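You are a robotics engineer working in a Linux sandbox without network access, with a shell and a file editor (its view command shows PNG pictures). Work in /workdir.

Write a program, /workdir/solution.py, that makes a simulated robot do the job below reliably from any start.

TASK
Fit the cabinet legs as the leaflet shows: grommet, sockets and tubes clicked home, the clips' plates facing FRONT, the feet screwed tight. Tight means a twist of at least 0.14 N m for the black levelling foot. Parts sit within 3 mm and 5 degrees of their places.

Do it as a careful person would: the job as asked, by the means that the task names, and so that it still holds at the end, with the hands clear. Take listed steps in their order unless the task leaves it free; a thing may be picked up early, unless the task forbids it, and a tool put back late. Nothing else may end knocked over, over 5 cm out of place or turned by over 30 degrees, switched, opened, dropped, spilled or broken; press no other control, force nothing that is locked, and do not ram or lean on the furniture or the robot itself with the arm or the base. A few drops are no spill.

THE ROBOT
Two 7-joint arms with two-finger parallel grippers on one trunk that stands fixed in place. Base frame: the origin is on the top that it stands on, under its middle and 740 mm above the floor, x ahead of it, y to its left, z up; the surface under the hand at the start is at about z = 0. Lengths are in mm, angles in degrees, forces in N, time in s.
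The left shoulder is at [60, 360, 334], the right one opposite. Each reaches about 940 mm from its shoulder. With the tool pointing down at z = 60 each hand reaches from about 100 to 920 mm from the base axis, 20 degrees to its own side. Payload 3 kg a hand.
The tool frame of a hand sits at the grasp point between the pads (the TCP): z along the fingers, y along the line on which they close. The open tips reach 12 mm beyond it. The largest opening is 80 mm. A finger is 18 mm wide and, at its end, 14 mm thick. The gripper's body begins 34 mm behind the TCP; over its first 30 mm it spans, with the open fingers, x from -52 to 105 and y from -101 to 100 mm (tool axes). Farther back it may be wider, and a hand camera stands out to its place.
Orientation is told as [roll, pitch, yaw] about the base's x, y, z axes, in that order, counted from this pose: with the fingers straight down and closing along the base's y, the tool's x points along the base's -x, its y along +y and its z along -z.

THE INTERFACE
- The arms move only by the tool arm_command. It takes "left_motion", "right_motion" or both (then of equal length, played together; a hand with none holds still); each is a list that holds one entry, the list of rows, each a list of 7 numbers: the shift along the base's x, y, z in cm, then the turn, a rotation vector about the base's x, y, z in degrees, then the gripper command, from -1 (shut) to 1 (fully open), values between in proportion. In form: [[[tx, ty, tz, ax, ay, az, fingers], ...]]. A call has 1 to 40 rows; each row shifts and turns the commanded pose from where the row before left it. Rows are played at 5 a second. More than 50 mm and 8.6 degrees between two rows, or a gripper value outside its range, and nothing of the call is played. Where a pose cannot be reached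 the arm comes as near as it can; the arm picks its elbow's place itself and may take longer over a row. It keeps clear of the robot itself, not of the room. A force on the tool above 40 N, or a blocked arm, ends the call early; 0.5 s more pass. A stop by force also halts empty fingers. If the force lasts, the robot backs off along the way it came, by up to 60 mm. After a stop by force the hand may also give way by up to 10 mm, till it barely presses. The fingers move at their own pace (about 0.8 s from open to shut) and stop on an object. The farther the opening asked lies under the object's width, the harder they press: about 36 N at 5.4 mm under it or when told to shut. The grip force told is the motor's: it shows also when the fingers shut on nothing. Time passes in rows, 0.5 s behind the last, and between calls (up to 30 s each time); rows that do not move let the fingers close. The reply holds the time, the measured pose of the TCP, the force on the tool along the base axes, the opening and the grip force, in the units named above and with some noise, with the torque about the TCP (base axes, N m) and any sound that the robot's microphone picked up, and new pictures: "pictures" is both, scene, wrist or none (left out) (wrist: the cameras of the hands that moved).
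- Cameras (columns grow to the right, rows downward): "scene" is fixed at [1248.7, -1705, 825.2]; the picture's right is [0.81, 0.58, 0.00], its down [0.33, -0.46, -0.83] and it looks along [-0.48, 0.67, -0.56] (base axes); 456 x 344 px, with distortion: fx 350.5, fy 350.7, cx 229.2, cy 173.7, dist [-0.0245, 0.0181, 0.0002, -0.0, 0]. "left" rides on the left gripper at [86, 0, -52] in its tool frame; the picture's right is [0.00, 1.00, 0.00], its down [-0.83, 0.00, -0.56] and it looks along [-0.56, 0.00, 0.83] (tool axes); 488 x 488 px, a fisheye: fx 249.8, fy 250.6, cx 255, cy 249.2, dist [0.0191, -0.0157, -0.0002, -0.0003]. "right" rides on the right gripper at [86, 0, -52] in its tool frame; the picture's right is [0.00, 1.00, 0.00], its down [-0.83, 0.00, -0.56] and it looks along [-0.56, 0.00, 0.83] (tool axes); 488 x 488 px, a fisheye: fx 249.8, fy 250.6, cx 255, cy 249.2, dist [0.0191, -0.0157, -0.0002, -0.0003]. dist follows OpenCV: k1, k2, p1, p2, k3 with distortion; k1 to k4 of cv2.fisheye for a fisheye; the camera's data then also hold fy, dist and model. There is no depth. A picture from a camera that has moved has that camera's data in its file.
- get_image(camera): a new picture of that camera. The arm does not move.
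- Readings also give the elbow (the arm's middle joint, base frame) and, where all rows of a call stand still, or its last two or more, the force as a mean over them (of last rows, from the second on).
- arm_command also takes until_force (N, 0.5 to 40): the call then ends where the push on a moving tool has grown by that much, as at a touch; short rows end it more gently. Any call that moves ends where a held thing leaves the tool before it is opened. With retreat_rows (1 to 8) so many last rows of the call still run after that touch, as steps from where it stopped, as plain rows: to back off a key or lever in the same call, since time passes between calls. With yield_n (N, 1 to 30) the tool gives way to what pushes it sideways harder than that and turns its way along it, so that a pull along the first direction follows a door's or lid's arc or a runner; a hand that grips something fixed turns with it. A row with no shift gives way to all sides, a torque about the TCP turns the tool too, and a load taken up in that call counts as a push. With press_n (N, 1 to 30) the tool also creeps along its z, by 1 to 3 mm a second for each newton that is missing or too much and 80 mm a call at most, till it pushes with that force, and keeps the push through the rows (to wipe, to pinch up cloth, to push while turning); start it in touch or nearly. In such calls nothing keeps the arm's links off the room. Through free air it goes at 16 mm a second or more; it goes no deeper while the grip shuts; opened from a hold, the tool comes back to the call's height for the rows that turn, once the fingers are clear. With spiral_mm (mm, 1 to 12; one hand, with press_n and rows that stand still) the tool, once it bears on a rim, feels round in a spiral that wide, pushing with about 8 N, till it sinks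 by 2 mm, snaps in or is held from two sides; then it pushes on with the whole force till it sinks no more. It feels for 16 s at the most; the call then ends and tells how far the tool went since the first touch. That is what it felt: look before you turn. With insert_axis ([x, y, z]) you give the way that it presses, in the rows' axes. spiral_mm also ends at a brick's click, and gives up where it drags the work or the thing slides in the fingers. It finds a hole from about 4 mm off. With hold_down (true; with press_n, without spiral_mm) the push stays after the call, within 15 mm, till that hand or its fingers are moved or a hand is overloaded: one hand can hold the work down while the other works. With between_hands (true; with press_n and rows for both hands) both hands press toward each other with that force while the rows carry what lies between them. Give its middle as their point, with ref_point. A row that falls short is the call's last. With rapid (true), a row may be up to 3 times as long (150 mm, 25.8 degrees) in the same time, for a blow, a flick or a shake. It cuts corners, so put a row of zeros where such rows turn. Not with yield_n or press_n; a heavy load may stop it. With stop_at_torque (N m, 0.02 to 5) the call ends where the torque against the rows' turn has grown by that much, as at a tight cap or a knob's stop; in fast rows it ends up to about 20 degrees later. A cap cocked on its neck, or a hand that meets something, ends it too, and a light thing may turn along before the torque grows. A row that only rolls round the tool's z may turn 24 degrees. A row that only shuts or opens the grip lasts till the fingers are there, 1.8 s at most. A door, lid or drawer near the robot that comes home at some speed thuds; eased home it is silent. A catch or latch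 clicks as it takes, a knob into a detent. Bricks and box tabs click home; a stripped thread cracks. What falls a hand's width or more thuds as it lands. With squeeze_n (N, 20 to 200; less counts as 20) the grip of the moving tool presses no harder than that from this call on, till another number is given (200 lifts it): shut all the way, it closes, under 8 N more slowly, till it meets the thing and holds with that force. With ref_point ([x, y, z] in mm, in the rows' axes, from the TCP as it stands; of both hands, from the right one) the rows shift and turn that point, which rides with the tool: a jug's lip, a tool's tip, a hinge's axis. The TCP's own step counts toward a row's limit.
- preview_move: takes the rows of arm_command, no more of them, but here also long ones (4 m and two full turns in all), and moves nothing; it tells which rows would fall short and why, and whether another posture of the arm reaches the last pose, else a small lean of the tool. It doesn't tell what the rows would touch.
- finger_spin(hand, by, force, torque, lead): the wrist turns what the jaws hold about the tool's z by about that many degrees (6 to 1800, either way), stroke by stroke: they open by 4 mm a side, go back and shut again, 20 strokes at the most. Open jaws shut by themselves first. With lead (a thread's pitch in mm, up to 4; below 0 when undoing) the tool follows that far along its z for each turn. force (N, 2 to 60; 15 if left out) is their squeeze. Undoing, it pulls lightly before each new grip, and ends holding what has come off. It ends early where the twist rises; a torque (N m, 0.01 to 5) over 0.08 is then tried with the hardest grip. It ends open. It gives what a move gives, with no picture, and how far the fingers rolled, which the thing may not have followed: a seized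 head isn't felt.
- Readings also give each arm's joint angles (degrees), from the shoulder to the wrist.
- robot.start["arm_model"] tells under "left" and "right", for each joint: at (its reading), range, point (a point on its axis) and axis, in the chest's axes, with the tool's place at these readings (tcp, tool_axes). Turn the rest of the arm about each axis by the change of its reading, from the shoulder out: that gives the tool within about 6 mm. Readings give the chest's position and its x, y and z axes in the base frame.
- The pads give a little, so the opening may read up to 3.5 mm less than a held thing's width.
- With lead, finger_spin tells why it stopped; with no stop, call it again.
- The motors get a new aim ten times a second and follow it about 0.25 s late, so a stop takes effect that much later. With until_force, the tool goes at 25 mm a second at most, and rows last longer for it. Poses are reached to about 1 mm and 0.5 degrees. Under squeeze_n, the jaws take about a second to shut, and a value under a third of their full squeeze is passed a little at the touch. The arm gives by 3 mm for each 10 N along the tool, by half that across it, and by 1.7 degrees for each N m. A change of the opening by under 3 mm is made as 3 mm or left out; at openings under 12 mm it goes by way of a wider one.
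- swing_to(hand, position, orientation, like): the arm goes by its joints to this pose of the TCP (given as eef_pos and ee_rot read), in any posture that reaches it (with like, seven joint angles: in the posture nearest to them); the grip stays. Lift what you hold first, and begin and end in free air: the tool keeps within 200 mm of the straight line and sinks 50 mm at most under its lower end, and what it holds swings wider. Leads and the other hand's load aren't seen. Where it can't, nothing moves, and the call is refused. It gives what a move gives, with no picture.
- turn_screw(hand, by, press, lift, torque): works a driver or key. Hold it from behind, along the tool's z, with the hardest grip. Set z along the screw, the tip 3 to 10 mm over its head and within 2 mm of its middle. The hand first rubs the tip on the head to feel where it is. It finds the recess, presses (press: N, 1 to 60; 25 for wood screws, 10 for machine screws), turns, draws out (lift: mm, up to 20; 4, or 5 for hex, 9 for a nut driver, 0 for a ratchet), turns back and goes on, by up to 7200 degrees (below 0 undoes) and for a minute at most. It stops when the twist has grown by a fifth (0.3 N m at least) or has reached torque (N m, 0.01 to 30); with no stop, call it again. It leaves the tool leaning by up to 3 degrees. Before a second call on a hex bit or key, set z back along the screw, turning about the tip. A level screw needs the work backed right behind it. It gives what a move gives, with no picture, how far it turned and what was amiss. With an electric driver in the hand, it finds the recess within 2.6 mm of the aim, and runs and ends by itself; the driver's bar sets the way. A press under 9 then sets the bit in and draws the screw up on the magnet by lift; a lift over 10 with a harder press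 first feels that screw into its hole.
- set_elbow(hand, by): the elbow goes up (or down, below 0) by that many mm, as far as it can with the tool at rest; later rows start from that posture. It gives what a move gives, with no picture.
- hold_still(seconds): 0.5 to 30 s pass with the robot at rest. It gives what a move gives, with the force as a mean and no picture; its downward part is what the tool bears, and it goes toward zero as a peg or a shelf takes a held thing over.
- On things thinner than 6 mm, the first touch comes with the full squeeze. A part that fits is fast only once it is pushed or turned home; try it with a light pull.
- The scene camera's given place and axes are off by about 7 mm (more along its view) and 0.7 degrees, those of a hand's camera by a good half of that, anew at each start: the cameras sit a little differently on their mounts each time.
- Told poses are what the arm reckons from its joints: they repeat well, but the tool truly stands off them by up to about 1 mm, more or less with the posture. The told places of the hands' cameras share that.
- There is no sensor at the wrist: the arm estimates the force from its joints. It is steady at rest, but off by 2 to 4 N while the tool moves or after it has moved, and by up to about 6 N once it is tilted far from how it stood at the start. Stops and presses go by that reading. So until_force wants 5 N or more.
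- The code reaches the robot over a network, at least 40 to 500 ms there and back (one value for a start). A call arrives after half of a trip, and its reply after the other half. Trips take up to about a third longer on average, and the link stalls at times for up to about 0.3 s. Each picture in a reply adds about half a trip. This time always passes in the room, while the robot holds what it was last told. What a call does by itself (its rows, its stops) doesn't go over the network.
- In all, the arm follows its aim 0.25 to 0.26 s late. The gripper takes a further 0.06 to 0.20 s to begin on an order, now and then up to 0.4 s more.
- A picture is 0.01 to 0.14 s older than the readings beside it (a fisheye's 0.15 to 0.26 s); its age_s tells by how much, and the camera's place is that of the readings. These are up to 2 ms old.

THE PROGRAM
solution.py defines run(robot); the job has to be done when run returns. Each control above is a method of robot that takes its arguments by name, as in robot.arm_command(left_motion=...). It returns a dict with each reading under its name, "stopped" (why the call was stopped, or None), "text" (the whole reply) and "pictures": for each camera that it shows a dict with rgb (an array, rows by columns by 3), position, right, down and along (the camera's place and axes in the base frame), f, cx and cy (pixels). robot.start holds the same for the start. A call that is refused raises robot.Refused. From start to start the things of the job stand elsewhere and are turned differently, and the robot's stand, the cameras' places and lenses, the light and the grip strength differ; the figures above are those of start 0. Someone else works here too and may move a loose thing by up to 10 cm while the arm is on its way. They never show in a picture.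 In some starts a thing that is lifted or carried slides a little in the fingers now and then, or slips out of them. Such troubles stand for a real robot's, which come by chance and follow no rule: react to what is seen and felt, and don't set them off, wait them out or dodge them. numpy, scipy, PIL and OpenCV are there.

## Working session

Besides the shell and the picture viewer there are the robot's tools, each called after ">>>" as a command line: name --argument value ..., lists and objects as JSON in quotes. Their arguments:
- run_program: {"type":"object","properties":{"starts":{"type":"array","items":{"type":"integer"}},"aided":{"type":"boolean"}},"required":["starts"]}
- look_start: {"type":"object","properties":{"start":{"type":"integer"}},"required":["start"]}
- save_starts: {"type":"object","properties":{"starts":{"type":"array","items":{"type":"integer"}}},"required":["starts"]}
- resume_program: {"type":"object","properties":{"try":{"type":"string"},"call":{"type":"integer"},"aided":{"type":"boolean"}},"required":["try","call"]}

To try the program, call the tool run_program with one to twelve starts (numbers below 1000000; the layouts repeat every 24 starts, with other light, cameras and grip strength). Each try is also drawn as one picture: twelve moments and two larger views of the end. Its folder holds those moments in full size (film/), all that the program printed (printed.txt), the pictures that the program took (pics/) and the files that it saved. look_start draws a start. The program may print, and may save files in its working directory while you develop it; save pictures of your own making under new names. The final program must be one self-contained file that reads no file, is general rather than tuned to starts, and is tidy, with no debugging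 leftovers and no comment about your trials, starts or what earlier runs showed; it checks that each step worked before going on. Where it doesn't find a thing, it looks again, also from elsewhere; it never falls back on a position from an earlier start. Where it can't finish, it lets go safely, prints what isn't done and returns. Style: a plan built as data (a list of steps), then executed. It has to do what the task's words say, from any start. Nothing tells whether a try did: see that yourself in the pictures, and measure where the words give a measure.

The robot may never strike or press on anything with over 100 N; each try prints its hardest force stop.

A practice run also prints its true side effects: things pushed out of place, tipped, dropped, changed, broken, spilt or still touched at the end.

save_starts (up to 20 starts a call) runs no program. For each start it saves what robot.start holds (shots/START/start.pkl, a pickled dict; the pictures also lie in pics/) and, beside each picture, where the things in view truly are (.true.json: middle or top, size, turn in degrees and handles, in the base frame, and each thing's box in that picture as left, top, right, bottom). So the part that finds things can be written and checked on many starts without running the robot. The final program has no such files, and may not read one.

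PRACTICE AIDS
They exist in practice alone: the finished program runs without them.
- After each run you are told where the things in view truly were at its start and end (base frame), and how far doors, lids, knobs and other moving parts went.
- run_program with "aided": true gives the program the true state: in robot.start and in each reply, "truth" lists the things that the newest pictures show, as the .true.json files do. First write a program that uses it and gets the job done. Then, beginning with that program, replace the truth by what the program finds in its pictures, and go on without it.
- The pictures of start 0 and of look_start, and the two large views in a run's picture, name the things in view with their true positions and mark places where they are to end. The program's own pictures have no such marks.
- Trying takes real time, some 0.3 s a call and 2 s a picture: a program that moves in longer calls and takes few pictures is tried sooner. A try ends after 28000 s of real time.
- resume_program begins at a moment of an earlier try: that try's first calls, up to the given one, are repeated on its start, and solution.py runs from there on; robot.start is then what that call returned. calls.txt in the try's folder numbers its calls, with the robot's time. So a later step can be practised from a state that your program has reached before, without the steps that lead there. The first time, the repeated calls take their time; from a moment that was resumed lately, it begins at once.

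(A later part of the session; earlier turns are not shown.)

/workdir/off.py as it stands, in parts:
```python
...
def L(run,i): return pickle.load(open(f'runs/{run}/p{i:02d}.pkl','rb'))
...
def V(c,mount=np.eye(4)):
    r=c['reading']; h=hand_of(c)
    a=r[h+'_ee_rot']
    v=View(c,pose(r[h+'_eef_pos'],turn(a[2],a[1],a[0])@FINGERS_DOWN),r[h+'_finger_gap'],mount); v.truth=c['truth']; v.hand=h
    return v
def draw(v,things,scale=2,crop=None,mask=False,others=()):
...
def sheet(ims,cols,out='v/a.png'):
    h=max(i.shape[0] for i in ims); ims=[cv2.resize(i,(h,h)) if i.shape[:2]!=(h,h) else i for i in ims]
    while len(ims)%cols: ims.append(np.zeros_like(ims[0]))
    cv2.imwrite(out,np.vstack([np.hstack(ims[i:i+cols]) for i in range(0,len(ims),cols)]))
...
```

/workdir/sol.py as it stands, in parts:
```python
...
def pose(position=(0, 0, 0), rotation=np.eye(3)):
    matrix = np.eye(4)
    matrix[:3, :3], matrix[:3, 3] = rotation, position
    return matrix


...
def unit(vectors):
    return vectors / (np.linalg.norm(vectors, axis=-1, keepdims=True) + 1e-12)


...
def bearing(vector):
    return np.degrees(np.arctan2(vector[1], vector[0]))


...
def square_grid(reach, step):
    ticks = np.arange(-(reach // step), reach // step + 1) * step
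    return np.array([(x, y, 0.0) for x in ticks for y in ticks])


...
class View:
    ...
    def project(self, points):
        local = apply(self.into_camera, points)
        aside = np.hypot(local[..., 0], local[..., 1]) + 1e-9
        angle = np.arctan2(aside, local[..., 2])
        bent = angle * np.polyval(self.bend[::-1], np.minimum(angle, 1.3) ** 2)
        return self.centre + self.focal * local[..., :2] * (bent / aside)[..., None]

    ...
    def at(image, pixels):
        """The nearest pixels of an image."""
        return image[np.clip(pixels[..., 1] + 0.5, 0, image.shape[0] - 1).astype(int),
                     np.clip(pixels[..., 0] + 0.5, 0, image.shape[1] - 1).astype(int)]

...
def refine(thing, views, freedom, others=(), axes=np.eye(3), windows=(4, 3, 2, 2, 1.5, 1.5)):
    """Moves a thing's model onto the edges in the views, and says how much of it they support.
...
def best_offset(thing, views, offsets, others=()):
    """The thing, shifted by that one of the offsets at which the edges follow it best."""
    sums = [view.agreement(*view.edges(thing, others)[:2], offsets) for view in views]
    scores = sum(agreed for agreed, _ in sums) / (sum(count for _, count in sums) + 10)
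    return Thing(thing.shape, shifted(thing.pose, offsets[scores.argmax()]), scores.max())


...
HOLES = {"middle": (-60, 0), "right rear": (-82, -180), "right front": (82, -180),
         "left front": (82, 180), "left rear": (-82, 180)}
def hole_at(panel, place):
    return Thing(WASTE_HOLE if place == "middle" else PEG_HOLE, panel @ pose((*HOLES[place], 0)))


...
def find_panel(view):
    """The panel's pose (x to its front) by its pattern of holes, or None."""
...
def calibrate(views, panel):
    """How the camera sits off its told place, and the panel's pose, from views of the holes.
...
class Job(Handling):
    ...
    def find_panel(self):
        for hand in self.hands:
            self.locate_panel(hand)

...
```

```bash
cd /workdir && cat runs/016_start1/exp.txt | cut -c1-170 | head -120
```

```text
right rear
touch [ 397.8 -222.   143.6  -59.9] F [0.7, 0.2, 0.0] Mz -0.13 gap 53.9 q3 41 fz 130.0 rel -73.0 tube 84.0 1 clip None stopped in row 6 (left hand): the force on the tool
grip [ 397.8 -222.8  143.5   -5.2] F [0.5, 1.3, 2.6] Mz -0.05 gap 53.6 q3 30 fz 130.0 rel -73.0 tube 84.0 1 clip None   
turned 200 [ 398.6 -220.5  141.9 -205.5] F [-0.1, 5.6, 5.0] Mz -0.07 gap 53.6 q3 57 fz 128.0 rel 88.0 tube 83.0 0 clip None   
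grip [ 397.5 -221.4  141.    -5.2] F [0.0, 0.9, -0.3] Mz 0.1 gap 53.9 q3 26 fz 128.0 rel 88.0 tube 83.0 0 clip None   
turned 400 [ 397.6 -221.3  139.3 -205.1] F [0.1, 4.0, 5.9] Mz -0.24 gap 53.9 q3 55 fz 126.0 rel -112.0 tube 83.0 0 clip None   
grip [ 397.5 -222.2  139.8   -5.2] F [0.4, 0.4, -1.0] Mz -0.07 gap 53.9 q3 24 fz 126.0 rel -112.0 tube 83.0 1 clip None   
turned 600 [ 398.2 -220.6  138.1 -205.1] F [-0.8, 6.1, 5.4] Mz -0.12 gap 53.9 q3 53 fz 124.0 rel 48.0 tube 83.0 0 clip None   
grip [ 397.5 -221.2  138.1   -5.2] F [-0.1, 1.2, -0.3] Mz 0.18 gap 53.9 q3 20 fz 124.0 rel 48.0 tube 83.0 1 clip None   
turned 800 [ 397.6 -221.5  136.4 -205.2] F [2.2, 3.0, 6.2] Mz 0.01 gap 53.9 q3 51 fz 123.0 rel -151.0 tube 82.0 1 clip None   
grip [ 397.1 -221.9  136.    -5.3] F [-0.3, 2.0, 0.9] Mz -0.26 gap 53.9 q3 18 fz 123.0 rel -151.0 tube 82.0 1 clip None   
turned 1000 [ 397.1 -221.   134.1 -205.2] F [-0.7, 4.7, 5.5] Mz -0.09 gap 53.9 q3 50 fz 121.0 rel 9.0 tube 82.0 0 clip None   
grip [ 397.4 -221.9  135.3  -85.5] F [0.3, 0.4, 0.1] Mz -0.06 gap 53.9 q3 30 fz 121.0 rel 9.0 tube 82.0 0 clip None   
1005 [ 397.7 -224.1  135.   -90.3] F [-4.5, 9.0, 27.1] Mz 0.03 gap 53.9 q3 30 fz 121.0 rel 4.0 tube 82.0 1 clip None   
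1010 [ 397.5 -224.   135.   -95.3] F [-3.4, 7.6, 26.6] Mz 0.17 gap 53.9 q3 31 fz 121.0 rel -1.0 tube 82.0 1 clip None   
1015 [ 397.3 -224.2  134.9 -100.2] F [-6.3, 8.9, 25.7] Mz -0.09 gap 53.9 q3 32 fz 121.0 rel -6.0 tube 82.0 1 clip None   
1020 [ 397.3 -224.1  134.9 -105.2] F [-4.6, 7.6, 29.0] Mz -0.16 gap 53.9 q3 33 fz 121.0 rel -11.0 tube 82.0 1 clip None   
1025 [ 397.2 -224.   134.7 -110.1] F [-3.5, 9.4, 26.2] Mz -0.08 gap 53.9 q3 34 fz 121.0 rel -15.0 tube 82.0 1 clip None   
1030 [ 397.  -223.7  134.6 -115.3] F [-5.3, 8.5, 27.0] Mz -0.32 gap 53.9 q3 35 fz 121.0 rel -21.0 tube 82.0 1 clip None   
1035 [ 396.9 -223.5  134.5 -120.2] F [-3.0, 9.0, 28.3] Mz -0.11 gap 53.9 q3 36 fz 121.0 rel -26.0 tube 82.0 1 clip None   
1040 [ 396.9 -223.2  134.7 -125.4] F [-3.6, 6.1, 27.2] Mz 0.1 gap 53.9 q3 36 fz 121.0 rel -31.0 tube 82.0 1 clip None   
1045 [ 396.8 -223.1  134.6 -130.1] F [-4.1, 6.5, 24.3] Mz -0.03 gap 53.9 q3 37 fz 121.0 rel -35.0 tube 82.0 1 clip None   
1050 [ 397.1 -223.3  134.5 -135.4] F [-4.6, 10.4, 28.7] Mz -0.15 gap 53.9 q3 38 fz 120.0 rel -41.0 tube 82.0 1 clip None   
1055 [ 396.9 -222.8  134.4 -140.2] F [-4.7, 9.3, 25.9] Mz -0.12 gap 53.9 q3 39 fz 120.0 rel -46.0 tube 82.0 1 clip None   
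1060 [ 397.1 -222.8  134.4 -145.2] F [-5.4, 10.1, 26.6] Mz 0.28 gap 53.9 q3 40 fz 120.0 rel -51.0 tube 82.0 1 clip None   
1065 [ 397.1 -222.4  134.3 -150.2] F [-5.2, 9.7, 26.6] Mz 0.13 gap 53.9 q3 40 fz 120.0 rel -56.0 tube 82.0 1 clip None   
1069 [ 397.2 -222.5  134.3 -154.7] F [-5.2, 9.8, 25.7] Mz 0.19 gap 53.9 q3 41 fz 120.0 rel -59.0 tube 81.0 1 clip None   
1074 [ 397.4 -222.5  134.2 -159.9] F [-7.1, 9.3, 27.8] Mz 0.1 gap 53.9 q3 42 fz 120.0 rel -64.0 tube 81.0 1 clip None   
1080 [ 397.4 -222.4  134.2 -165. ] F [-4.9, 9.1, 26.0] Mz 0.15 gap 53.9 q3 42 fz 120.0 rel -69.0 tube 81.0 1 clip None   
1084 [ 397.6 -222.5  134.1 -169.5] F [-3.1, 12.2, 28.0] Mz 0.39 gap 53.9 q3 43 fz 120.0 rel -72.0 tube 79.0 1 clip None   
1089 [ 397.8 -222.7  134.2 -174.6] F [-5.5, 9.9, 27.1] Mz 0.22 gap 53.9 q3 44 fz 120.0 rel -72.0 tube 74.0 1 clip None   
1094 [ 397.8 -222.7  134.2 -179.6] F [-4.1, 11.6, 24.2] Mz 0.23 gap 53.9 q3 45 fz 120.0 rel -72.0 tube 69.0 1 clip None   
1099 [ 398.1 -222.9  134.2 -184.5] F [-3.9, 9.4, 27.9] Mz 0.36 gap 53.9 q3 45 fz 120.0 rel -72.0 tube 64.0 1 clip None   
eased [ 397.7 -222.3  134.3 -184.8] F [0.9, 2.8, 0.8] Mz 0.17 gap 53.9 q3 45 fz 120.0 rel -72.0 tube 64.0 1 clip None stopped in row 2 (left hand): the force on the tool 
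open [ 397.8 -222.2  134.2 -185.3] F [0.5, 1.2, 0.3] Mz 0.04 gap 65.8 q3 46 fz 120.0 rel -72.0 tube 64.0 1 clip None   
grip [ 397.4 -221.9  134.2 -185.3] F [1.1, 0.9, -0.3] Mz 0.1 gap 53.9 q3 45 fz 121.0 rel -72.0 tube 64.0 1 clip None   
back [ 397.5 -222.1  134.3 -180.5] F [0.2, 0.0, -0.5] Mz 0.01 gap 53.9 q3 45 fz 121.0 rel -73.0 tube 69.0 1 clip None   
back [ 397.7 -222.   134.3 -175.7] F [1.0, 0.8, -0.8] Mz -0.2 gap 53.9 q3 44 fz 121.0 rel -72.0 tube 73.0 1 clip None   
back [ 397.6 -222.   134.3 -170.7] F [1.0, -0.5, -0.5] Mz -0.04 gap 53.9 q3 43 fz 121.0 rel -72.0 tube 78.0 1 clip None   
right front
touch [ 562.6 -221.4  143.5  -49.2] F [-0.4, 0.6, -1.5] Mz 0.03 gap 53.4 q3 -12 fz 129.0 rel 7.0 tube 87.0 0 clip 89.0 stopped in row 6 (left hand): the force on the tool
grip [ 562.3 -220.7  142.     5.4] F [-0.3, 0.6, -0.4] Mz 0.11 gap 53.9 q3 -19 fz 129.0 rel 8.0 tube 87.0 0 clip 89.0   
turned 200 [ 562.  -221.2  140.6 -195. ] F [-1.8, 3.6, 5.8] Mz 0.03 gap 53.9 q3 17 fz 128.0 rel 168.0 tube 86.0 0 clip 89.0   
grip [ 561.6 -220.8  141.1    5.6] F [1.0, 1.4, 0.2] Mz 0.1 gap 53.9 q3 -15 fz 128.0 rel 168.0 tube 86.0 0 clip 89.0   
turned 400 [ 562.6 -221.7  139.6 -194.4] F [-0.5, 1.7, 4.1] Mz 0.12 gap 53.9 q3 20 fz 126.0 rel -32.0 tube 86.0 0 clip 89.0   
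grip [ 562.1 -220.6  138.8    5.5] F [1.8, 1.4, -0.2] Mz 0.02 gap 53.9 q3 -13 fz 126.0 rel -32.0 tube 86.0 0 clip 89.0   
turned 600 [ 562.1 -220.5  137.2 -194.6] F [-0.9, 1.7, 7.1] Mz 0.16 gap 53.9 q3 22 fz 124.0 rel 128.0 tube 86.0 0 clip 89.0   
grip [ 561.8 -220.5  136.9    5.2] F [1.4, 0.7, -0.8] Mz -0.05 gap 53.6 q3 -9 fz 124.0 rel 128.0 tube 86.0 0 clip 89.0   
turned 800 [ 561.9 -220.8  135.3 -194.8] F [-0.3, 1.4, 7.5] Mz 0.02 gap 53.6 q3 26 fz 123.0 rel -72.0 tube 86.0 0 clip 89.0   
grip [ 561.4 -221.1  136.8    5.3] F [0.2, 1.4, 1.9] Mz -0.04 gap 53.4 q3 -6 fz 123.0 rel -72.0 tube 86.0 0 clip 89.0   
turned 1000 [ 562.  -221.   135.  -194.5] F [1.2, 1.2, 5.5] Mz 0.1 gap 53.4 q3 27 fz 121.0 rel 89.0 tube 86.0 0 clip 89.0   
grip [ 561.6 -220.9  134.4  -85.4] F [0.8, -0.3, -1.5] Mz -0.17 gap 53.1 q3 11 fz 121.0 rel 89.0 tube 86.0 0 clip 89.0   
1005 [ 562.1 -222.7  134.3  -90.4] F [-7.6, 6.8, 26.5] Mz 0.08 gap 53.1 q3 12 fz 121.0 rel 83.0 tube 86.0 1 clip 89.0   seen -1.5 0.72
1010 [ 562.2 -222.7  134.2  -95.4] F [-6.7, 7.1, 25.9] Mz 0.0 gap 53.1 q3 12 fz 121.0 rel 78.0 tube 86.0 1 clip 88.0   seen -1.7 0.69
1015 [ 562.1 -222.5  134.1 -100.3] F [-5.3, 4.3, 27.2] Mz 0.02 gap 53.1 q3 13 fz 121.0 rel 74.0 tube 86.0 1 clip 88.0   seen -1.9 0.69
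1020 [ 562.2 -222.7  134.1 -105.4] F [-6.1, 8.4, 27.8] Mz 0.0 gap 53.1 q3 14 fz 121.0 rel 68.0 tube 86.0 1 clip 88.0   seen -1.6 0.60
1025 [ 562.  -222.4  134.  -110.4] F [-5.0, 6.6, 25.7] Mz 0.16 gap 53.1 q3 15 fz 121.0 rel 63.0 tube 86.0 1 clip 88.0   seen -1.5 0.65
1030 [ 562.1 -222.4  133.8 -115.3] F [-6.0, 6.9, 27.8] Mz 0.02 gap 53.1 q3 16 fz 121.0 rel 58.0 tube 86.0 1 clip 88.0   seen -1.4 0.72
1035 [ 561.8 -222.   133.6 -120.3] F [-6.1, 7.8, 27.0] Mz 0.11 gap 53.1 q3 17 fz 121.0 rel 53.0 tube 86.0 1 clip 88.0   seen -1.6 0.67
1040 [ 562.  -221.8  133.6 -125.5] F [-4.7, 6.7, 26.9] Mz -0.03 gap 53.1 q3 18 fz 120.0 rel 48.0 tube 86.0 0 clip 88.0   seen -1.6 0.68
1045 [ 561.9 -221.7  133.5 -130.3] F [-4.6, 7.5, 27.5] Mz 0.04 gap 53.1 q3 18 fz 120.0 rel 43.0 tube 86.0 0 clip 88.0   seen -1.7 0.68
1050 [ 562.  -221.6  133.4 -135.5] F [-4.8, 7.8, 27.1] Mz 0.01 gap 53.1 q3 19 fz 120.0 rel 39.0 tube 85.0 0 clip 88.0   seen -1.6 0.67
1056 [ 562.1 -221.9  133.3 -140.5] F [-5.9, 6.8, 27.4] Mz 0.03 gap 53.1 q3 20 fz 120.0 rel 34.0 tube 85.0 1 clip 88.0   seen -1.7 0.68
1060 [ 562.1 -221.9  133.3 -145.2] F [-5.6, 7.0, 28.2] Mz -0.03 gap 53.1 q3 21 fz 120.0 rel 29.0 tube 85.0 1 clip 88.0   seen -1.8 0.65
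1065 [ 562.1 -221.9  133.2 -150.1] F [-5.0, 7.4, 26.4] Mz 0.01 gap 53.1 q3 21 fz 120.0 rel 24.0 tube 85.0 1 clip 88.0   seen -1.9 0.64
1070 [ 562.6 -222.   133.2 -155. ] F [-6.1, 7.9, 26.4] Mz 0.04 gap 53.1 q3 22 fz 120.0 rel 20.0 tube 85.0 1 clip 88.0   seen -2.0 0.63
1075 [ 562.5 -221.9  133.1 -159.9] F [-5.3, 7.2, 27.2] Mz 0.38 gap 53.1 q3 23 fz 120.0 rel 15.0 tube 85.0 1 clip 87.0   seen -2.1 0.62
1080 [ 562.6 -221.7  133.1 -165. ] F [-5.4, 5.2, 25.8] Mz 0.39 gap 53.1 q3 24 fz 120.0 rel 10.0 tube 84.0 0 clip 87.0   seen -2.9 0.66
1085 [ 562.6 -221.9  133.1 -169.6] F [-3.5, 6.2, 26.2] Mz 0.2 gap 53.1 q3 24 fz 120.0 rel 8.0 tube 82.0 0 clip 85.0   seen -4.6 0.63
1090 [ 563.1 -222.   133.1 -174.8] F [-6.2, 7.3, 27.1] Mz 0.4 gap 53.1 q3 25 fz 120.0 rel 8.0 tube 77.0 1 clip 80.0   seen -9.5 0.63
1095 [ 562.7 -221.7  133.  -179.8] F [-5.0, 6.2, 26.6] Mz 0.26 gap 53.1 q3 26 fz 120.0 rel 8.0 tube 72.0 1 clip 75.0   seen -14.6 0.64
1100 [ 562.9 -222.1  133.  -184.8] F [-3.1, 6.0, 26.1] Mz 0.35 gap 53.1 q3 27 fz 120.0 rel 8.0 tube 67.0 1 clip 70.0   seen -19.6 0.63
eased [ 562.6 -221.7  133.2 -185. ] F [0.9, 0.3, 1.1] Mz -0.02 gap 53.1 q3 27 fz 120.0 rel 7.0 tube 67.0 0 clip 70.0 stopped in row 2 (left hand): the force on the tool c
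open [ 561.7 -220.8  133.3 -185.5] F [0.6, 0.3, -1.0] Mz 0.0 gap 66.1 q3 27 fz 120.0 rel 7.0 tube 67.0 0 clip 70.0   
grip [ 561.9 -220.8  133.5 -185.5] F [0.6, 0.4, -0.9] Mz 0.03 gap 53.1 q3 27 fz 120.0 rel 7.0 tube 67.0 0 clip 70.0   
back [ 561.9 -220.8  133.4 -180.8] F [0.3, 1.0, 0.3] Mz -0.14 gap 53.1 q3 26 fz 120.0 rel 8.0 tube 71.0 0 clip 74.0   
back [ 561.7 -220.8  133.5 -175.4] F [1.3, 1.3, 1.0] Mz -0.11 gap 53.1 q3 26 fz 120.0 rel 7.0 tube 77.0 0 clip 80.0   
back [ 561.7 -220.9  133.5 -170.7] F [0.9, 1.8, 1.7] Mz -0.19 gap 53.1 q3 25 fz 120.0 rel 7.0 tube 82.0 0 clip 84.0   
left front
touch [562.  139.2 143.3 -83.9] F [-0.3, 0.3, -0.7] Mz 0.07 gap 53.9 q3 8 fz 129.0 rel 23.0 tube 10.0 0 clip 97.0 stopped in row 6 (left hand): the force on the tool chan
grip [561.3 138.5 142.5  30.7] F [0.7, 1.4, 0.9] Mz -0.05 gap 53.9 q3 -8 fz 129.0 rel 23.0 tube 10.0 0 clip 97.0   
turned 200 [ 562.9  138.5  141.  -169. ] F [2.8, 2.2, 4.5] Mz 0.05 gap 53.9 q3 24 fz 128.0 rel -177.0 tube 10.0 0 clip 97.0   
grip [561.8 139.2 140.5  31.1] F [0.7, 1.6, -0.9] Mz 0.0 gap 53.9 q3 -6 fz 128.0 rel -177.0 tube 10.0 0 clip 97.0   
turned 400 [ 562.2  138.9  138.9 -169.2] F [-0.1, -0.6, 5.3] Mz 0.09 gap 53.9 q3 26 fz 126.0 rel -16.0 tube 9.0 0 clip 97.0   
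grip [561.4 138.6 138.9  31. ] F [0.1, 0.4, -0.1] Mz 0.06 gap 53.6 q3 -4 fz 126.0 rel -16.0 tube 9.0 0 clip 97.0   
turned 600 [ 562.8  138.5  137.1 -169.1] F [1.5, 1.1, 5.0] Mz 0.09 gap 53.6 q3 28 fz 124.0 rel 144.0 tube 9.0 0 clip 97.0   
grip [561.  138.6 137.2  30.8] F [0.1, 0.1, -0.6] Mz 0.0 gap 53.1 q3 -3 fz 124.0 rel 144.0 tube 9.0 0 clip 97.0   
turned 800 [ 562.3  138.   135.8 -169.3] F [1.0, 2.7, 8.7] Mz 0.01 gap 53.1 q3 29 fz 123.0 rel -56.0 tube 9.0 1 clip 97.0   
grip [561.2 138.6 135.3  30.7] F [0.4, 0.1, -0.4] Mz 0.12 gap 53.1 q3 -2 fz 123.0 rel -56.0 tube 9.0 0 clip 97.0   
turned 1000 [ 562.2  139.2  133.4 -169.5] F [0.7, 2.3, 6.3] Mz -0.16 gap 53.1 q3 31 fz 121.0 rel 104.0 tube 9.0 0 clip 96.0   
grip [561.7 138.7 135.2 -85.3] F [2.7, 0.4, 1.5] Mz -0.36 gap 53.9 q3 17 fz 121.0 rel 104.0 tube 9.0 0 clip 96.0   
1005 [562.2 137.7 134.9 -90.1] F [-6.0, 4.0, 26.8] Mz -0.21 gap 53.9 q3 18 fz 121.0 rel 99.0 tube 9.0 0 clip 96.0   seen 6.0 0.64
1010 [562.4 137.7 134.8 -95.1] F [-4.9, 2.0, 24.8] Mz -0.06 gap 53.9 q3 19 fz 121.0 rel 94.0 tube 9.0 0 clip 96.0   seen 6.3 0.65
1016 [ 562.2  137.8  134.7 -100.4] F [-5.8, 3.0, 27.7] Mz -0.12 gap 53.9 q3 20 fz 121.0 rel 88.0 tube 9.0 0 clip 96.0   seen 6.6 0.64
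1020 [ 562.3  137.8  134.7 -105.2] F [-5.7, 3.1, 26.5] Mz 0.05 gap 53.9 q3 20 fz 121.0 rel 83.0 tube 9.0 0 clip 96.0   seen 6.3 0.64
1025 [ 562.2  137.7  134.6 -110.3] F [-4.8, 4.1, 24.5] Mz 0.09 gap 53.9 q3 21 fz 121.0 rel 79.0 tube 9.0 0 clip 96.0   seen 6.2 0.63
1030 [ 562.3  137.7  134.5 -115.2] F [-7.6, 2.9, 28.6] Mz -0.15 gap 53.9 q3 22 fz 121.0 rel 74.0 tube 9.0 0 clip 96.0   seen 6.1 0.65
1035 [ 562.1  137.6  134.5 -120.2] F [-7.5, 4.3, 27.8] Mz 0.0 gap 53.9 q3 23 fz 120.0 rel 70.0 tube 8.0 0 clip 96.0   seen 6.1 0.66
1040 [ 562.2  137.4  134.4 -125. ] F [-5.9, 5.1, 25.9] Mz 0.07 gap 53.9 q3 24 fz 120.0 rel 65.0 tube 8.0 0 clip 96.0   seen 6.0 0.67
1045 [ 562.1  137.7  134.4 -130.2] F [-4.5, 2.8, 26.6] Mz -0.11 gap 53.9 q3 25 fz 120.0 rel 60.0 tube 8.0 0 clip 96.0   seen 6.0 0.65
1050 [ 562.5  137.6  134.  -134.9] F [-7.8, 3.6, 27.5] Mz 0.01 gap 53.9 q3 26 fz 120.0 rel 55.0 tube 8.0 0 clip 96.0   seen 6.1 0.64
1055 [ 562.4  137.5  134.  -139.9] F [-7.2, 5.6, 26.5] Mz -0.02 gap 53.9 q3 26 fz 120.0 rel 50.0 tube 8.0 0 clip 96.0   seen 6.0 0.65
1060 [ 562.6  137.9  133.9 -145. ] F [-7.5, 4.2, 26.0] Mz 0.14 gap 53.9 q3 28 fz 120.0 rel 45.0 tube 8.0 0 clip 96.0   seen 5.9 0.64
1065 [ 562.4  137.7  133.9 -149.9] F [-4.6, 4.7, 28.1] Mz 0.03 gap 53.9 q3 28 fz 120.0 rel 40.0 tube 8.0 0 clip 96.0   seen 5.9 0.65
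1070 [ 562.6  137.8  133.8 -154.9] F [-6.0, 3.7, 27.5] Mz 0.06 gap 53.9 q3 29 fz 120.0 rel 35.0 tube 8.0 1 clip 96.0   seen 5.8 0.67
1075 [ 562.6  137.8  133.8 -159.9] F [-6.4, 4.8, 27.2] Mz 0.23 gap 53.9 q3 30 fz 120.0 rel 30.0 tube 8.0 1 clip 95.0   seen 5.5 0.65
1080 [ 562.6  137.9  133.7 -164.7] F [-6.1, 4.5, 26.3] Mz 0.13 gap 53.9 q3 31 fz 120.0 rel 26.0 tube 7.0 1 clip 95.0   seen 5.1 0.66
1085 [ 562.6  138.1  133.7 -169.6] F [-4.2, 4.4, 26.8] Mz 0.17 gap 53.9 q3 32 fz 120.0 rel 23.0 tube 5.0 1 clip 93.0   seen 2.7 0.67
1090 [ 562.6  138.3  134.  -174.8] F [-3.9, 3.2, 26.3] Mz 0.34 gap 53.9 q3 33 fz 120.0 rel 23.0 tube 0.0 1 clip 88.0   seen -2.3 0.68
1095 [ 562.7  138.3  134.  -179.6] F [-5.5, 3.4, 26.6] Mz 0.3 gap 53.9 q3 34 fz 120.0 rel 23.0 tube -5.0 1 clip 83.0   seen -7.1 0.68
1100 [ 562.8  138.3  134.  -184.6] F [-4.2, 4.0, 27.8] Mz 0.24 gap 53.9 q3 35 fz 120.0 rel 23.0 tube -10.0 1 clip 78.0   seen -12.2 0.68
eased [ 561.8  138.5  134.1 -184.7] F [2.0, -1.0, 0.8] Mz 0.12 gap 53.9 q3 35 fz 120.0 rel 23.0 tube -10.0 0 clip 78.0 stopped in row 2 (left hand): the force on the tool
open [ 560.9  138.6  134.1 -185.3] F [1.0, 0.4, 0.4] Mz -0.2 gap 65.8 q3 35 fz 120.0 rel 23.0 tube -10.0 0 clip 77.0   
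grip [ 562.3  138.6  134.  -185.2] F [0.3, 0.4, 0.7] Mz -0.19 gap 53.9 q3 35 fz 120.0 rel 23.0 tube -10.0 0 clip 77.0   
back [ 562.2  138.4  134.  -180.6] F [-0.2, 2.4, -0.7] Mz -0.11 gap 53.9 q3 34 fz 120.0 rel 23.0 tube -6.0 0 clip 82.0   
back [ 562.2  138.6  134.  -175.2] F [0.1, 0.3, -0.8] Mz -0.01 gap 53.9 q3 33 fz 120.0 rel 23.0 tube 0.0 0 clip 87.0   
back [ 562.2  138.5  134.  -170.1] F [0.6, 1.4, 0.1] Mz -0.26 gap 53.9 q3 32 fz 120.0 rel 23.0 tube 5.0 0 clip 92.0   
left rear
touch [398.2 138.8 142.7 -78.1] F [0.7, 1.0, -4.5] Mz -0.2 gap 52.8 q3 39 fz 129.0 rel 127.0 tube 31.0 0 clip None stopped in row 6 (left hand): the force on the tool cha
grip [397.1 139.1 142.9  21.3] F [0.9, 1.0, 0.2] Mz 0.04 gap 53.9 q3 43 fz 129.0 rel 127.0 tube 31.0 0 clip None   
```

```bash
cd /workdir && grep -v '^  #\|found\|^PLATE' runs/017_start3/log.txt | sed 's/  */ /g; s/\[ /[/g; s/ttilt/tt/; s/ tilt / t/' | cut -c1-140 | sed -n 1,135p
```

```text
STEP find_panel at call 0
PANEL right [479.9 9.2 27. ] 0.18 mount [2.8 -0.9 -7.7]
PANEL left [479. 10.5 27. ] -0.03 mount [2.1 -7.1 -3.5]
STEP find_parts at call 14
 evid 2.85 4 tube [373.8 315.2 53. ] t0.0 sup 0.71 ERR [-1.2 0.2 0. ] tt 0
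 evid 3.07 4 tube [374.5 399.9 53. ] t0.0 sup 0.71 ERR [-0.5 -0.1 0. ] tt 0
 evid 0.0 4 tube [428. 405.8 26.8] t90.0 sup 0.63 ERR [-2. -0.2 -0.2] tt 90
 evid 0.0 4 tube [438.1 319.9 26.8] t90.0 sup 0.54 ERR [-1.9 0.9 -0.2] tt 90
SURVEY [519.2 380.5 27. ]
SURVEY [518.8 -359.5 27. ]
STEP click_in grommet middle at call 33
GRASP right [654.3 -340.4 38. -13.1 0. 0. ] open 67 release None grip 29 merit 10.2
REFIND grommet [655.2 -341. 22.2] t0.0 sup 0.73 ERR [0.2 -1. 0.2] tt 0 moved [1. -0.6 0.2]
HOLD grommet [419.6 8.5 90.1] t0.0 sup 1.00 ERR [0.6 -0.5 0.1] tt 0 sup 0.66 shift [0.7 -0.7 -0. ]
REFIND hole [419.8 9.1 27.1] t0.0 sup 0.81 moved [-0.2 0. 0.1]
SIGHT grommet [420.3 9.3 28.1] t0.4 sup 0.78 ERR [0.3 -0.7 0.1] tt 0 moved [0.4 0.3 0.1]
STEP click_in socket left front at call 51
GRASP right [474.9 -296.2 41. 38.7 0. 0. ] open 67 release None grip 32 merit 9.7
REFIND socket [475.6 -295. 28.2] t0.0 sup 0.64 ERR [0.6 0. -0.8] tt 0 moved [0.7 1.3 0.2]
HOLD socket [561.6 188.5 96.1] t0.2 sup 1.00 ERR [0.6 -0.5 0.1] tt 0 sup 0.74 shift [-0.9 -0.3 -0.4]
REFIND hole [561.7 189.5 27. ] t0.0 sup 0.71 moved [0.4 0. -0. ]
SIGHT socket [562.7 189.4 36.5] t1.2 sup 0.78 ERR [0.7 -0.6 -0.5] tt 1 moved [1.3 -0.1 0.1]
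STEP click_in socket left rear at call 72
GRASP right [475.2 -390.6 41. -19.2 0. 0. ] open 67 release None grip 32 merit 8.8
REFIND socket [476. -391.2 28.2] t0.0 sup 0.66 ERR [1. -1.2 -0.8] tt 0 moved [0.7 -0.6 0.2]
SETBACK a socket slipped out of the fingers
SURVEY [412.7 76.3 27. ]
STEP click_in socket left rear at call 92
GRASP left [380.3 -296.6 41. -139. 0. 0. ] open 67 release None grip 32 merit 10.1
REFIND socket [379.4 -295.1 28.3] t0.0 sup 0.68 ERR [-0.6 -0.1 -0.7] tt 0 moved [-0.9 1.5 0.3]
HOLD socket [398.7 190.7 97.8] t0.2 sup 1.00 ERR [-0.3 -0.3 -0.2] tt 0 sup 0.74 shift [0.3 0.3 -0.6]
REFIND hole [397.4 189.9 27. ] t0.0 sup 0.78 moved [0.3 -0.7 -0. ]
SIGHT socket [397.4 189.7 36.2] t0.5 sup 0.86 ERR [-0.6 0.7 0.2] tt 0 moved [0.3 -0.9 -0.2]
STEP click_in socket right front at call 114
GRASP left [433. 54. 59.6 -143.5 -25. 0. ] open 67 release None grip 33 merit 8.4
REFIND socket [429.3 50.9 46.8] t22.2 sup 0.75 ERR [-0.7 -0.1 -0.2] tt 22 moved [0.3 -0.2 0.2]
REFIND socket [429.3 50.9 46.8] t22.2 sup 0.75 ERR [-0.7 -0.1 -0.2] tt 22 moved [-0. 0. -0.]
INSPECT socket [429.3 50.9 46.8] t22.2 sup 0.79 ERR [-0.7 -0.1 -0.2] tt 22 heading 36
GRASP left [433.2 53.8 59.8 -143.5 -20. 0. ] open 67 release None grip 33 merit 8.7
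REFIND socket [429.2 50.9 46.8] t22.2 sup 0.84 ERR [-0.8 -0.1 -0.2] tt 22 moved [-0.1 -0. 0.1]
HOLD socket [561.2 -169. 97.2] t0.3 sup 1.00 ERR [-0.8 -0. 0.2] tt 0 sup 0.75 shift [0.3 0.1 0.1]
REFIND hole [561.6 -170. 27. ] t0.0 sup 0.74 moved [0.7 -0.5 -0. ]
SIGHT socket [561.4 -170.2 35.8] t0.4 sup 0.85 ERR [-0.6 -0.2 -0.2] tt 0 moved [0.6 -0.7 -0.6]
STEP click_in socket right rear at call 143
GRASP right [380.6 -391. 41. -20.5 0. 0. ] open 67 release None grip 32 merit 3.6
REFIND socket [381.1 -391.2 28.2] t0.0 sup 0.72 ERR [1.1 -1.2 -0.8] tt 0 moved [0.5 -0.2 0.2]
HOLD socket [398. -172.1 96.6] t0.2 sup 1.00 ERR [1. -0.1 -0.4] tt 1 sup 0.68 shift [0.5 -1.1 -0.6]
REFIND hole [398. -171.3 27. ] t0.0 sup 0.70 moved [-0.4 -0.3 -0. ]
SIGHT socket [398.5 -171.3 35.5] t0.1 sup 0.79 ERR [0.5 -0.3 -0.5] tt 0 moved [0. -0.3 -0.9]
STEP click_in tube right rear at call 165
GRASP right [373.8 315.2 87. 50.1 0. 0. ] open 58 release None grip 78 merit 10.4
REFIND tube [375.2 314.3 53.1] t0.0 sup 0.51 ERR [0.2 -0.7 0.1] tt 0 moved [1.3 -0.9 0.1]
 evid 0.71 1 tube [375.2 314.3 53.1] t0.0 sup 0.71 ERR [0.2 -0.7 0.1] tt 0
HOLD tube [399.4 -171.8 149.7] t0.3 sup 1.00 ERR [0.4 -0.8 -0.3] tt 0 sup 0.77 shift [-0.1 -0.6 0. ]
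REFIND socket [397.6 -171.1 36.4] t0.0 sup 0.78 ERR [-0.4 -0.1 0.4] tt 0 moved [-0.9 -0. -0. ]
SIGHT tube [397.7 -171. 74.6] t0.2 sup 0.82 ERR [-0.3 -1. -0.4] tt 0 moved [-0.8 0. -0.4]
STEP click_in tube right front at call 183
GRASP left [374.5 399.9 87. -97.8 0. 0. ] open 58 release None grip 78 merit 4.6
REFIND tube [375. 400.3 53. ] t0.0 sup 0.73 ERR [0. 0.3 0. ] tt 0 moved [0.5 0.4 0. ]
 evid 0.68 1 tube [375. 400.3 53. ] t0.0 sup 0.71 ERR [0. 0.3 0. ] tt 0
HOLD tube [561.3 -169.3 149.8] t0.3 sup 1.00 ERR [-0.7 0.7 -0.2] tt 0 sup 0.77 shift [-0. -0.2 -0.2]
REFIND socket [560.9 -170. 36.4] t0.0 sup 0.84 ERR [-1.1 1. 0.4] tt 0 moved [0. -0.5 -0. ]
SIGHT tube [561.2 -170.2 74.8] t0.2 sup 0.74 ERR [-0.8 0.8 -0.2] tt 0 moved [0.3 -0.7 -0.2]
STEP click_in tube left front at call 203
GRASP left [432.1 431.5 27.8 -99.1 0. 0. ] open 58 release 90 grip 18 merit -54.9
REFIND tube [429.3 405.8 27.8] t89.7 sup 0.61 ERR [-0.7 -0.2 0.8] tt 90 moved [1.3 -0. 1. ]
REFIND tube [429.4 405.9 27.9] t89.7 sup 0.62 ERR [-0.6 -0.1 0.9] tt 90 moved [0.1 0.1 0.1]
 evid 0.55 3 tube [429.4 405.9 27.9] t89.7 sup 0.62 ERR [-0.6 -0.1 0.9] tt 90
INSPECT tube [429.4 405.9 26.8] t90.0 sup 0.63 ERR [-0.6 -0.1 -0.2] tt 90 heading -99
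GRASP left [433.3 431.6 27.8 -98.8 0. 0. ] open 58 release 90 grip 18 merit -54.9
REFIND tube [428.7 405.4 26.8] t90.0 sup 0.66 ERR [-1.3 -0.6 -0.2] tt 90 moved [-0.7 -0.5 -0. ]
 evid 0.55 1 tube [428.7 405.4 26.8] t90.0 sup 0.63 ERR [-1.3 -0.6 -0.2] tt 90
HOLD tube [498.6 89.9 75. ] t89.9 sup 1.00 ERR [-1.4 -0.1 -0. ] tt 90 sup 0.77 shift [1.2 0.3 -0.4]
GRASP left [532. 98.4 45.8 -166.6 -15. 0. ] open 58 release 0 grip 78 merit -24.9
REFIND tube [499.4 90.1 44.6] t90.1 sup 0.75 ERR [-0.6 0.1 -0.4] tt 90 moved [0.4 -0.4 -0.2]
REFIND tube [499.4 90.1 44.6] t90.1 sup 0.75 ERR [-0.6 0.1 -0.4] tt 90 moved [-0. -0. -0.]
 evid 1.3 3 tube [499.4 90.1 44.6] t90.1 sup 0.75 ERR [-0.6 0.1 -0.4] tt 90
INSPECT tube [499.4 90.1 44.8] t90.0 sup 1.00 ERR [-0.6 0.1 -0.2] tt 90 heading 13
GRASP left [532.5 97.9 45.8 -166.7 -15. 0. ] open 58 release 0 grip 78 merit -24.7
REFIND tube [499.5 90.2 44.8] t90.0 sup 0.84 ERR [-0.5 0.2 -0.2] tt 90 moved [0.1 0.1 -0. ]
 evid 0.76 1 tube [499.5 90.2 44.8] t90.0 sup 1.00 ERR [-0.5 0.2 -0.2] tt 90
HOLD tube [539.4 9.4 102.9] t0.3 sup 1.00 ERR [0.4 0.4 1.9] tt 1 sup 0.84 shift [2. 0.3 0. ]
GRASP left [538.9 10.8 105. -141.1 0. 0. ] open 58 release None grip 78 merit 16.0
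REFIND tube [537.7 10.6 70.9] t0.0 sup 0.80 ERR [-0.3 0.6 -0.1] tt 0 moved [-1.2 -0.2 -0.1]
 evid 0.68 1 tube [537.7 10.6 70.9] t0.0 sup 1.00 ERR [-0.3 0.6 -0.1] tt 0
HOLD tube [560.3 191. 149.2] t0.0 sup 1.00 ERR [-0.7 -0. 0.2] tt 0 sup 0.8 shift [0.1 -0.5 -0.2]
REFIND socket [561.3 189.6 36.4] t0.0 sup 0.78 ERR [-0.7 -0.4 -0.6] tt 1 moved [0.3 -0.9 -0. ]
SIGHT tube [561.7 190.1 75.3] t0.2 sup 0.79 ERR [-0.3 1.1 0.3] tt 0 moved [0.7 -0.4 0.3]
STEP click_in tube left rear at call 270
GRASP left [418.7 337.2 27.8 -41.7 -10. 0. ] open 58 release 90 grip 18 merit -50.7
REFIND tube [439. 319.7 26.9] t89.7 sup 0.39 moved [0.9 -0.2 0.1]
REFIND tube [438.9 319.6 26.8] t89.8 sup 0.39 moved [-0.1 -0.1 -0. ]
 evid 0.25 4 tube [438.9 319.6 26.8] t89.8 sup 0.39
REFIND tube [423.4 331.3 25.3] t89.1 sup 0.17 ERR [24.4 -26.7 -1.7] tt 90 moved [-15.5 11.8 -1.5]
REFIND tube [421.3 333. 25. ] t89.5 sup 0.16 ERR [22.3 -25. -2. ] tt 90 moved [-2.1 1.7 -0.2]
SETBACK a tube is not where it was
 evid 0.0 4 tube [398.5 357.9 26.8] t90.0 sup 0.55 ERR [-0.5 -0.1 -0.2] tt 90
SURVEY [438.9 319.6 27. ]
STEP click_in tube left rear at call 292
GRASP left [391.3 364.8 27.8 -43.9 -15. 0. ] open 58 release 0 grip 54 merit -24.2
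REFIND tube [397.5 357.3 26.9] t89.9 sup 0.67 ERR [-1.5 -0.7 -0.1] tt 90 moved [-1. -0.6 0.1]
REFIND tube [397.5 357.3 26.9] t89.9 sup 0.67 ERR [-1.5 -0.7 -0.1] tt 90 moved [-0. 0. -0.]
 evid 0.29 2 tube [397.5 357.3 26.9] t89.9 sup 0.67 ERR [-1.5 -0.7 -0.1] tt 90
INSPECT tube [397.5 357.3 26.8] t90.0 sup 0.55 ERR [-1.5 -0.7 -0.2] tt 90 heading 137
GRASP left [397.5 357.3 27.8 -43. -15. 0. ] open 58 release 0 grip 44 merit -27.6
REFIND tube [398.3 358. 26.8] t90.0 sup 0.73 ERR [-0.7 -0. -0.2] tt 90 moved [0.8 0.6 0. ]
 evid 0.61 1 tube [398.3 358. 26.8] t90.0 sup 0.55 ERR [-0.7 -0. -0.2] tt 90
HOLD tube [498.8 10.5 102.4] t0.2 sup 1.00 ERR [-1.2 0.5 2.4] tt 0 sup 0.71 shift [1. 0.2 0.4]
GRASP left [499.6 10.4 105. -143.5 0. 0. ] open 58 release None grip 78 merit 16.0
REFIND tube [500.4 10.8 70.9] t0.0 sup 0.80 ERR [-0.6 -0.2 -0.1] tt 0 moved [0.7 0.3 -0.1]
 evid 0.69 1 tube [500.4 10.8 70.9] t0.0 sup 1.00 ERR [-0.6 -0.2 -0.1] tt 0
HOLD tube [397.5 190.7 150.6] t0.2 sup 1.00 ERR [-0.5 -0.3 0.6] tt 0 sup 0.74 shift [-0.1 0.7 -0.6]
REFIND socket [397.2 189.4 36.4] t0.0 sup 0.80 ERR [-0.8 0.4 0.4] tt 0 moved [0.1 -1.2 -0. ]
SIGHT tube [396.2 190.3 76. ] t0.8 sup 0.80 ERR [0.2 0.3 -0. ] tt 1 moved [-0.9 -0.3 1. ]
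STEP slip_on clip left front at call 338
GRASP right [565.5 -295.8 29. 89.8 0. 0. ] open 79.7 release None grip 20 merit 7.1
REFIND clip [560.2 -296. 17.1] t0.0 sup 0.81 yaw 0.1 ERR [0.3 -1. 0.1] tt 0 tyaw 0.0 moved [0.8 -0.2 0.1]
HOLD clip [561. 189.1 177.3] t0.2 sup 1.00 yaw 3.7 ERR [0.1 -1.5 0.3] tt 0 tyaw 3.0 sup 0.65 shift [0.8 0. -0.2]
REFIND tube [560.9 188.7 75. ] t0.1 sup 0.78 ERR [-0.1 -0.3 0. ] tt 0 moved [-0.4 -0.7 0. ]
SIGHT clip [561.4 188. 64.4] t0.3 sup 0.66 yaw 2.1 ERR [-0.5 -1.8 1.4] tt 0 tyaw 2.0 moved [0. -1.5 1. ]
STEP face_front clip left front at call 357
SIGHT clip [561.6 188.4 64.2] t0.6 sup 0.64 yaw 2.3 ERR [-0.3 -1.4 1.3] tt 0 tyaw 2.0 moved [0.2 -1.1 0.8]
STEP slip_on clip right front at call 360
GRASP right [559.7 -390.4 29. 0.1 0. 0. ] open 67 release None grip 20 merit 9.3
REFIND clip [560.1 -390.6 17.1] t0.0 sup 0.84 yaw 0.4 ERR [0.2 -0.5 0.1] tt 0 tyaw 0.0 moved [0.5 -0.1 0.1]
HOLD clip [562.7 -171.2 177.3] t0.3 sup 1.00 yaw 3.6 ERR [-0.2 -0.8 0.3] tt 0 tyaw 4.0 sup 0.73 shift [-0.2 -0.9 -0.1]
REFIND tube [562. -171.5 75. ] t0.3 sup 0.83 ERR [-0. -0.5 0. ] tt 0 moved [-0.5 -1. 0. ]
SIGHT clip [561. -171.8 62.8] t0.4 sup 0.65 yaw -4.1 ERR [0.1 -2.3 -0.3] tt 0 tyaw 3.0 moved [-1.5 -1.3 -0.6]
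STEP face_front clip right front at call 377
SIGHT clip [561.7 -172. 64.1] t0.6 sup 0.63 yaw 2.9 ERR [0.8 -1.7 1.2] tt 0 tyaw 3.0 moved [-0.8 -1.5 0.7]
STEP start_thread foot right rear at call 380
GRASP left [665.2 291.9 43.9 -111.4 0. 0. ] open 76 release None grip 35 merit 9.3
REFIND foot [666. 292.4 30.1] t0.0 sup 0.72 ERR [-0. 0.4 0.1] tt 0 moved [0.8 0.5 0.2]
HOLD foot [396.2 -169.3 190.4] t0.2 sup 1.00 ERR [0.2 0.7 0.4] tt 0 sup 0.66 shift [-0.1 0.2 -1.1]
REFIND tube [397.4 -170.5 75. ] t0.2 sup 0.79 ERR [-0.6 0.5 0. ] tt 0 moved [0.6 -1.1 0. ]
```

```bash
cd /workdir && cat > t_c2.py <<'EOF'
from off import *
import sol,sys
run=sys.argv[1]; idx=list(map(int,sys.argv[2:]))
vs=[V(L(run,i)) for i in idx]
p=find_panel(vs[0]); print(p[:3,3],bearing(p[:3,0]))
m,p2,u=calibrate(vs,p); print(m[:3,3],p2[:3,3],u)
for v in vs:
    for pl in HOLES:
        h=hole_at(p2,pl); o=v.project(h.skin)
        ok=v.at(v.clear,o).all(); f=unit(v.eye-h.middle)[2]
        if ok:
            r=refine(best_offset(h,[v],square_grid(14,1.0)),[v],(3,3,0,0,0,0)); print(pl,round(f,2),round(r.support,2),r.middle-h.middle)
    print()
sheet([draw(v,[hole_at(p2,pl) for pl in HOLES],1,mask=True) for v in vs],3)
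EOF
python3 t_c2.py 017_start13 3 4 5
```

```text
[483.6   5.8  27. ] 0.0
[0. 0. 0.] [483.6   5.8  27. ] inf
middle 1.0 0.37 [-0.98  0.09  0.  ]
right rear 0.89 0.42 [0.71 4.62 0.  ]
right front 0.87 0.35 [-1.59  4.08  0.  ]
left front 0.88 0.22 [-1.23 -5.13  0.  ]
left rear 0.9 0.23 [ 3.81 -1.56  0.  ]

middle 0.81 0.53 [-0.56  2.78  0.  ]
right rear 0.51 0.48 [-0.03  8.6   0.  ]
right front 0.48 0.51 [-4.71  8.57  0.  ]
left front 0.82 0.29 [-5.36 -1.2   0.  ]
left rear 0.95 0.33 [ 0.12 -1.82  0.  ]

middle 0.91 0.41 [1.1  5.15 0.  ]
left front 0.49 0.27 [-4.06  1.28  0.  ]
left rear 0.67 0.31 [-0.23 -1.94  0.  ]
```

View /workdir/v/a.png

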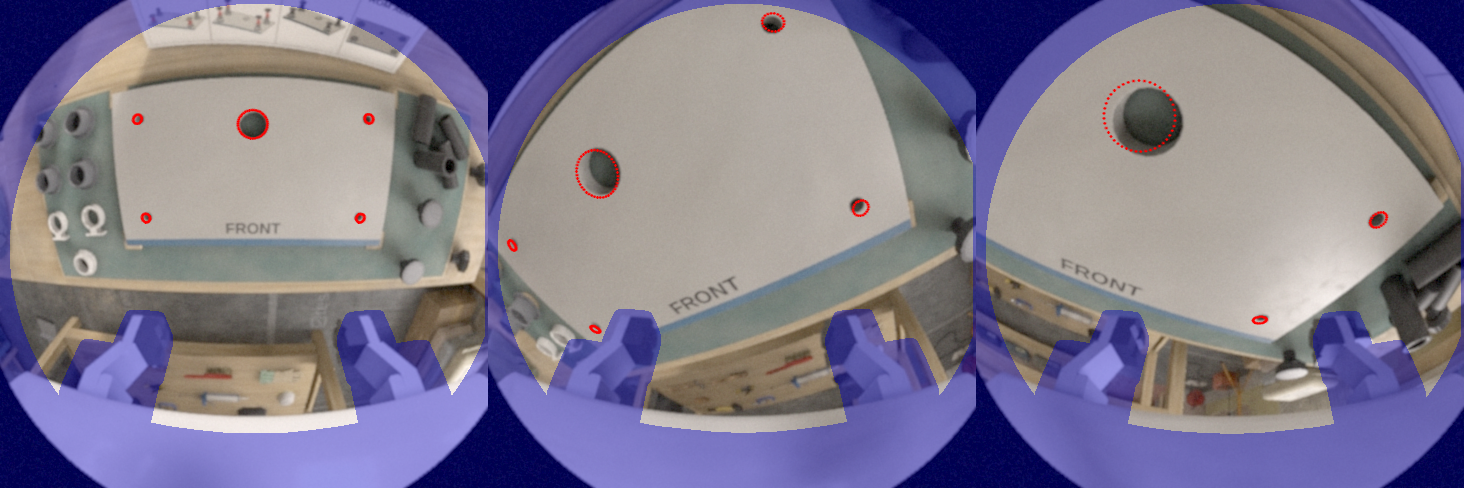

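```bash
cd /workdir && cat > t_g.py <<'EOF'
from off import *
import glob
for run in ['015_start1','015_start2','015_start6','015_start9','017_start3','017_start5','017_start10','017_start13','017_start21','017_start23']:
    for i in (0,3):
        v=V(L(run,i)); g=v.tone.mean(2)
        lap=np.abs(cv2.Laplacian(np.log(v.rgb+30).mean(2),-1))[v.clear]
        gx=np.hypot(cv2.Sobel(g,-1,1,0,scale=1/8),cv2.Sobel(g,-1,0,1,scale=1/8))[v.clear]
        print(run,v.hand,'grain %.4f'%v.grain,'lap med %.4f'%np.median(lap),'grad p99.5 %.3f'%np.percentile(gx,99.5),'mean',v.rgb[v.clear].mean(0))
EOF
python3 t_g.py; python3 - <<'EOF'
import sys; sys.path.insert(0,'/workdir')
from off import *
import os; os.chdir('/workdir')
vs=[V(L('017_start13',i)) for i in (3,4,5)]+[V(L('017_start13',i)) for i in (0,1,2)]
p=pose((480,9,27)); ims=[]
for v in vs:
    for pl in ('middle','%s front'%v.hand,'%s rear'%v.hand):
        h=hole_at(p,pl); r=refine(best_offset(h,[v],square_grid(14,1.0)),[v],(3,3,0,0,0,0)); c=v.project(r.middle); rad=np.abs(v.project(r.skin)-c).max()*1.8
        im=draw(v,[r],4,(c,rad)); im=cv2.resize(im,(200,200)); cv2.putText(im,'%.2f'%r.support,(3,15),0,0.5,(0,255,255)); ims.append(im)
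sheet(ims,6)
EOF
```

```text
015_start1 right grain 0.0253 lap med 0.0478 grad p99.5 0.304 mean [89.83 89.73 78.42]
015_start1 left grain 0.0189 lap med 0.0237 grad p99.5 0.340 mean [92.63 90.81 79.32]
015_start2 right grain 0.0188 lap med 0.0175 grad p99.5 0.328 mean [103.24 101.72  90.23]
015_start2 left grain 0.0201 lap med 0.0269 grad p99.5 0.381 mean [92.91 85.86 73.68]
015_start6 right grain 0.0218 lap med 0.0327 grad p99.5 0.316 mean [87.11 80.32 67.42]
015_start6 left grain 0.0173 lap med 0.0192 grad p99.5 0.269 mean [64.15 61.15 53.17]
015_start9 right grain 0.0193 lap med 0.0270 grad p99.5 0.285 mean [89.78 86.28 76.6 ]
015_start9 left grain 0.0186 lap med 0.0189 grad p99.5 0.306 mean [96.37 87.22 76.67]
017_start3 right grain 0.0211 lap med 0.0367 grad p99.5 0.323 mean [88.53 82.45 71.  ]
017_start3 left grain 0.0200 lap med 0.0273 grad p99.5 0.329 mean [88.83 84.87 75.82]
017_start5 right grain 0.0173 lap med 0.0176 grad p99.5 0.261 mean [91.3  91.36 84.43]
017_start5 left grain 0.0210 lap med 0.0374 grad p99.5 0.299 mean [80.47 79.53 69.59]
017_start10 right grain 0.0227 lap med 0.0418 grad p99.5 0.347 mean [97.81 97.17 88.86]
017_start10 left grain 0.0214 lap med 0.0398 grad p99.5 0.322 mean [73.11 77.06 73.1 ]
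017_start13 right grain 0.0237 lap med 0.0383 grad p99.5 0.355 mean [107.39 101.97  91.25]
017_start13 left grain 0.0220 lap med 0.0318 grad p99.5 0.277 mean [113.44 104.31  91.85]
017_start21 right grain 0.0232 lap med 0.0434 grad p99.5 0.336 mean [75.68 73.64 65.  ]
017_start21 left grain 0.0235 lap med 0.0450 grad p99.5 0.305 mean [88.65 84.76 74.9 ]
017_start23 right grain 0.0228 lap med 0.0420 grad p99.5 0.323 mean [91.49 85.22 71.14]
017_start23 left grain 0.0202 lap med 0.0342 grad p99.5 0.340 mean [85.18 75.9  60.73]
```

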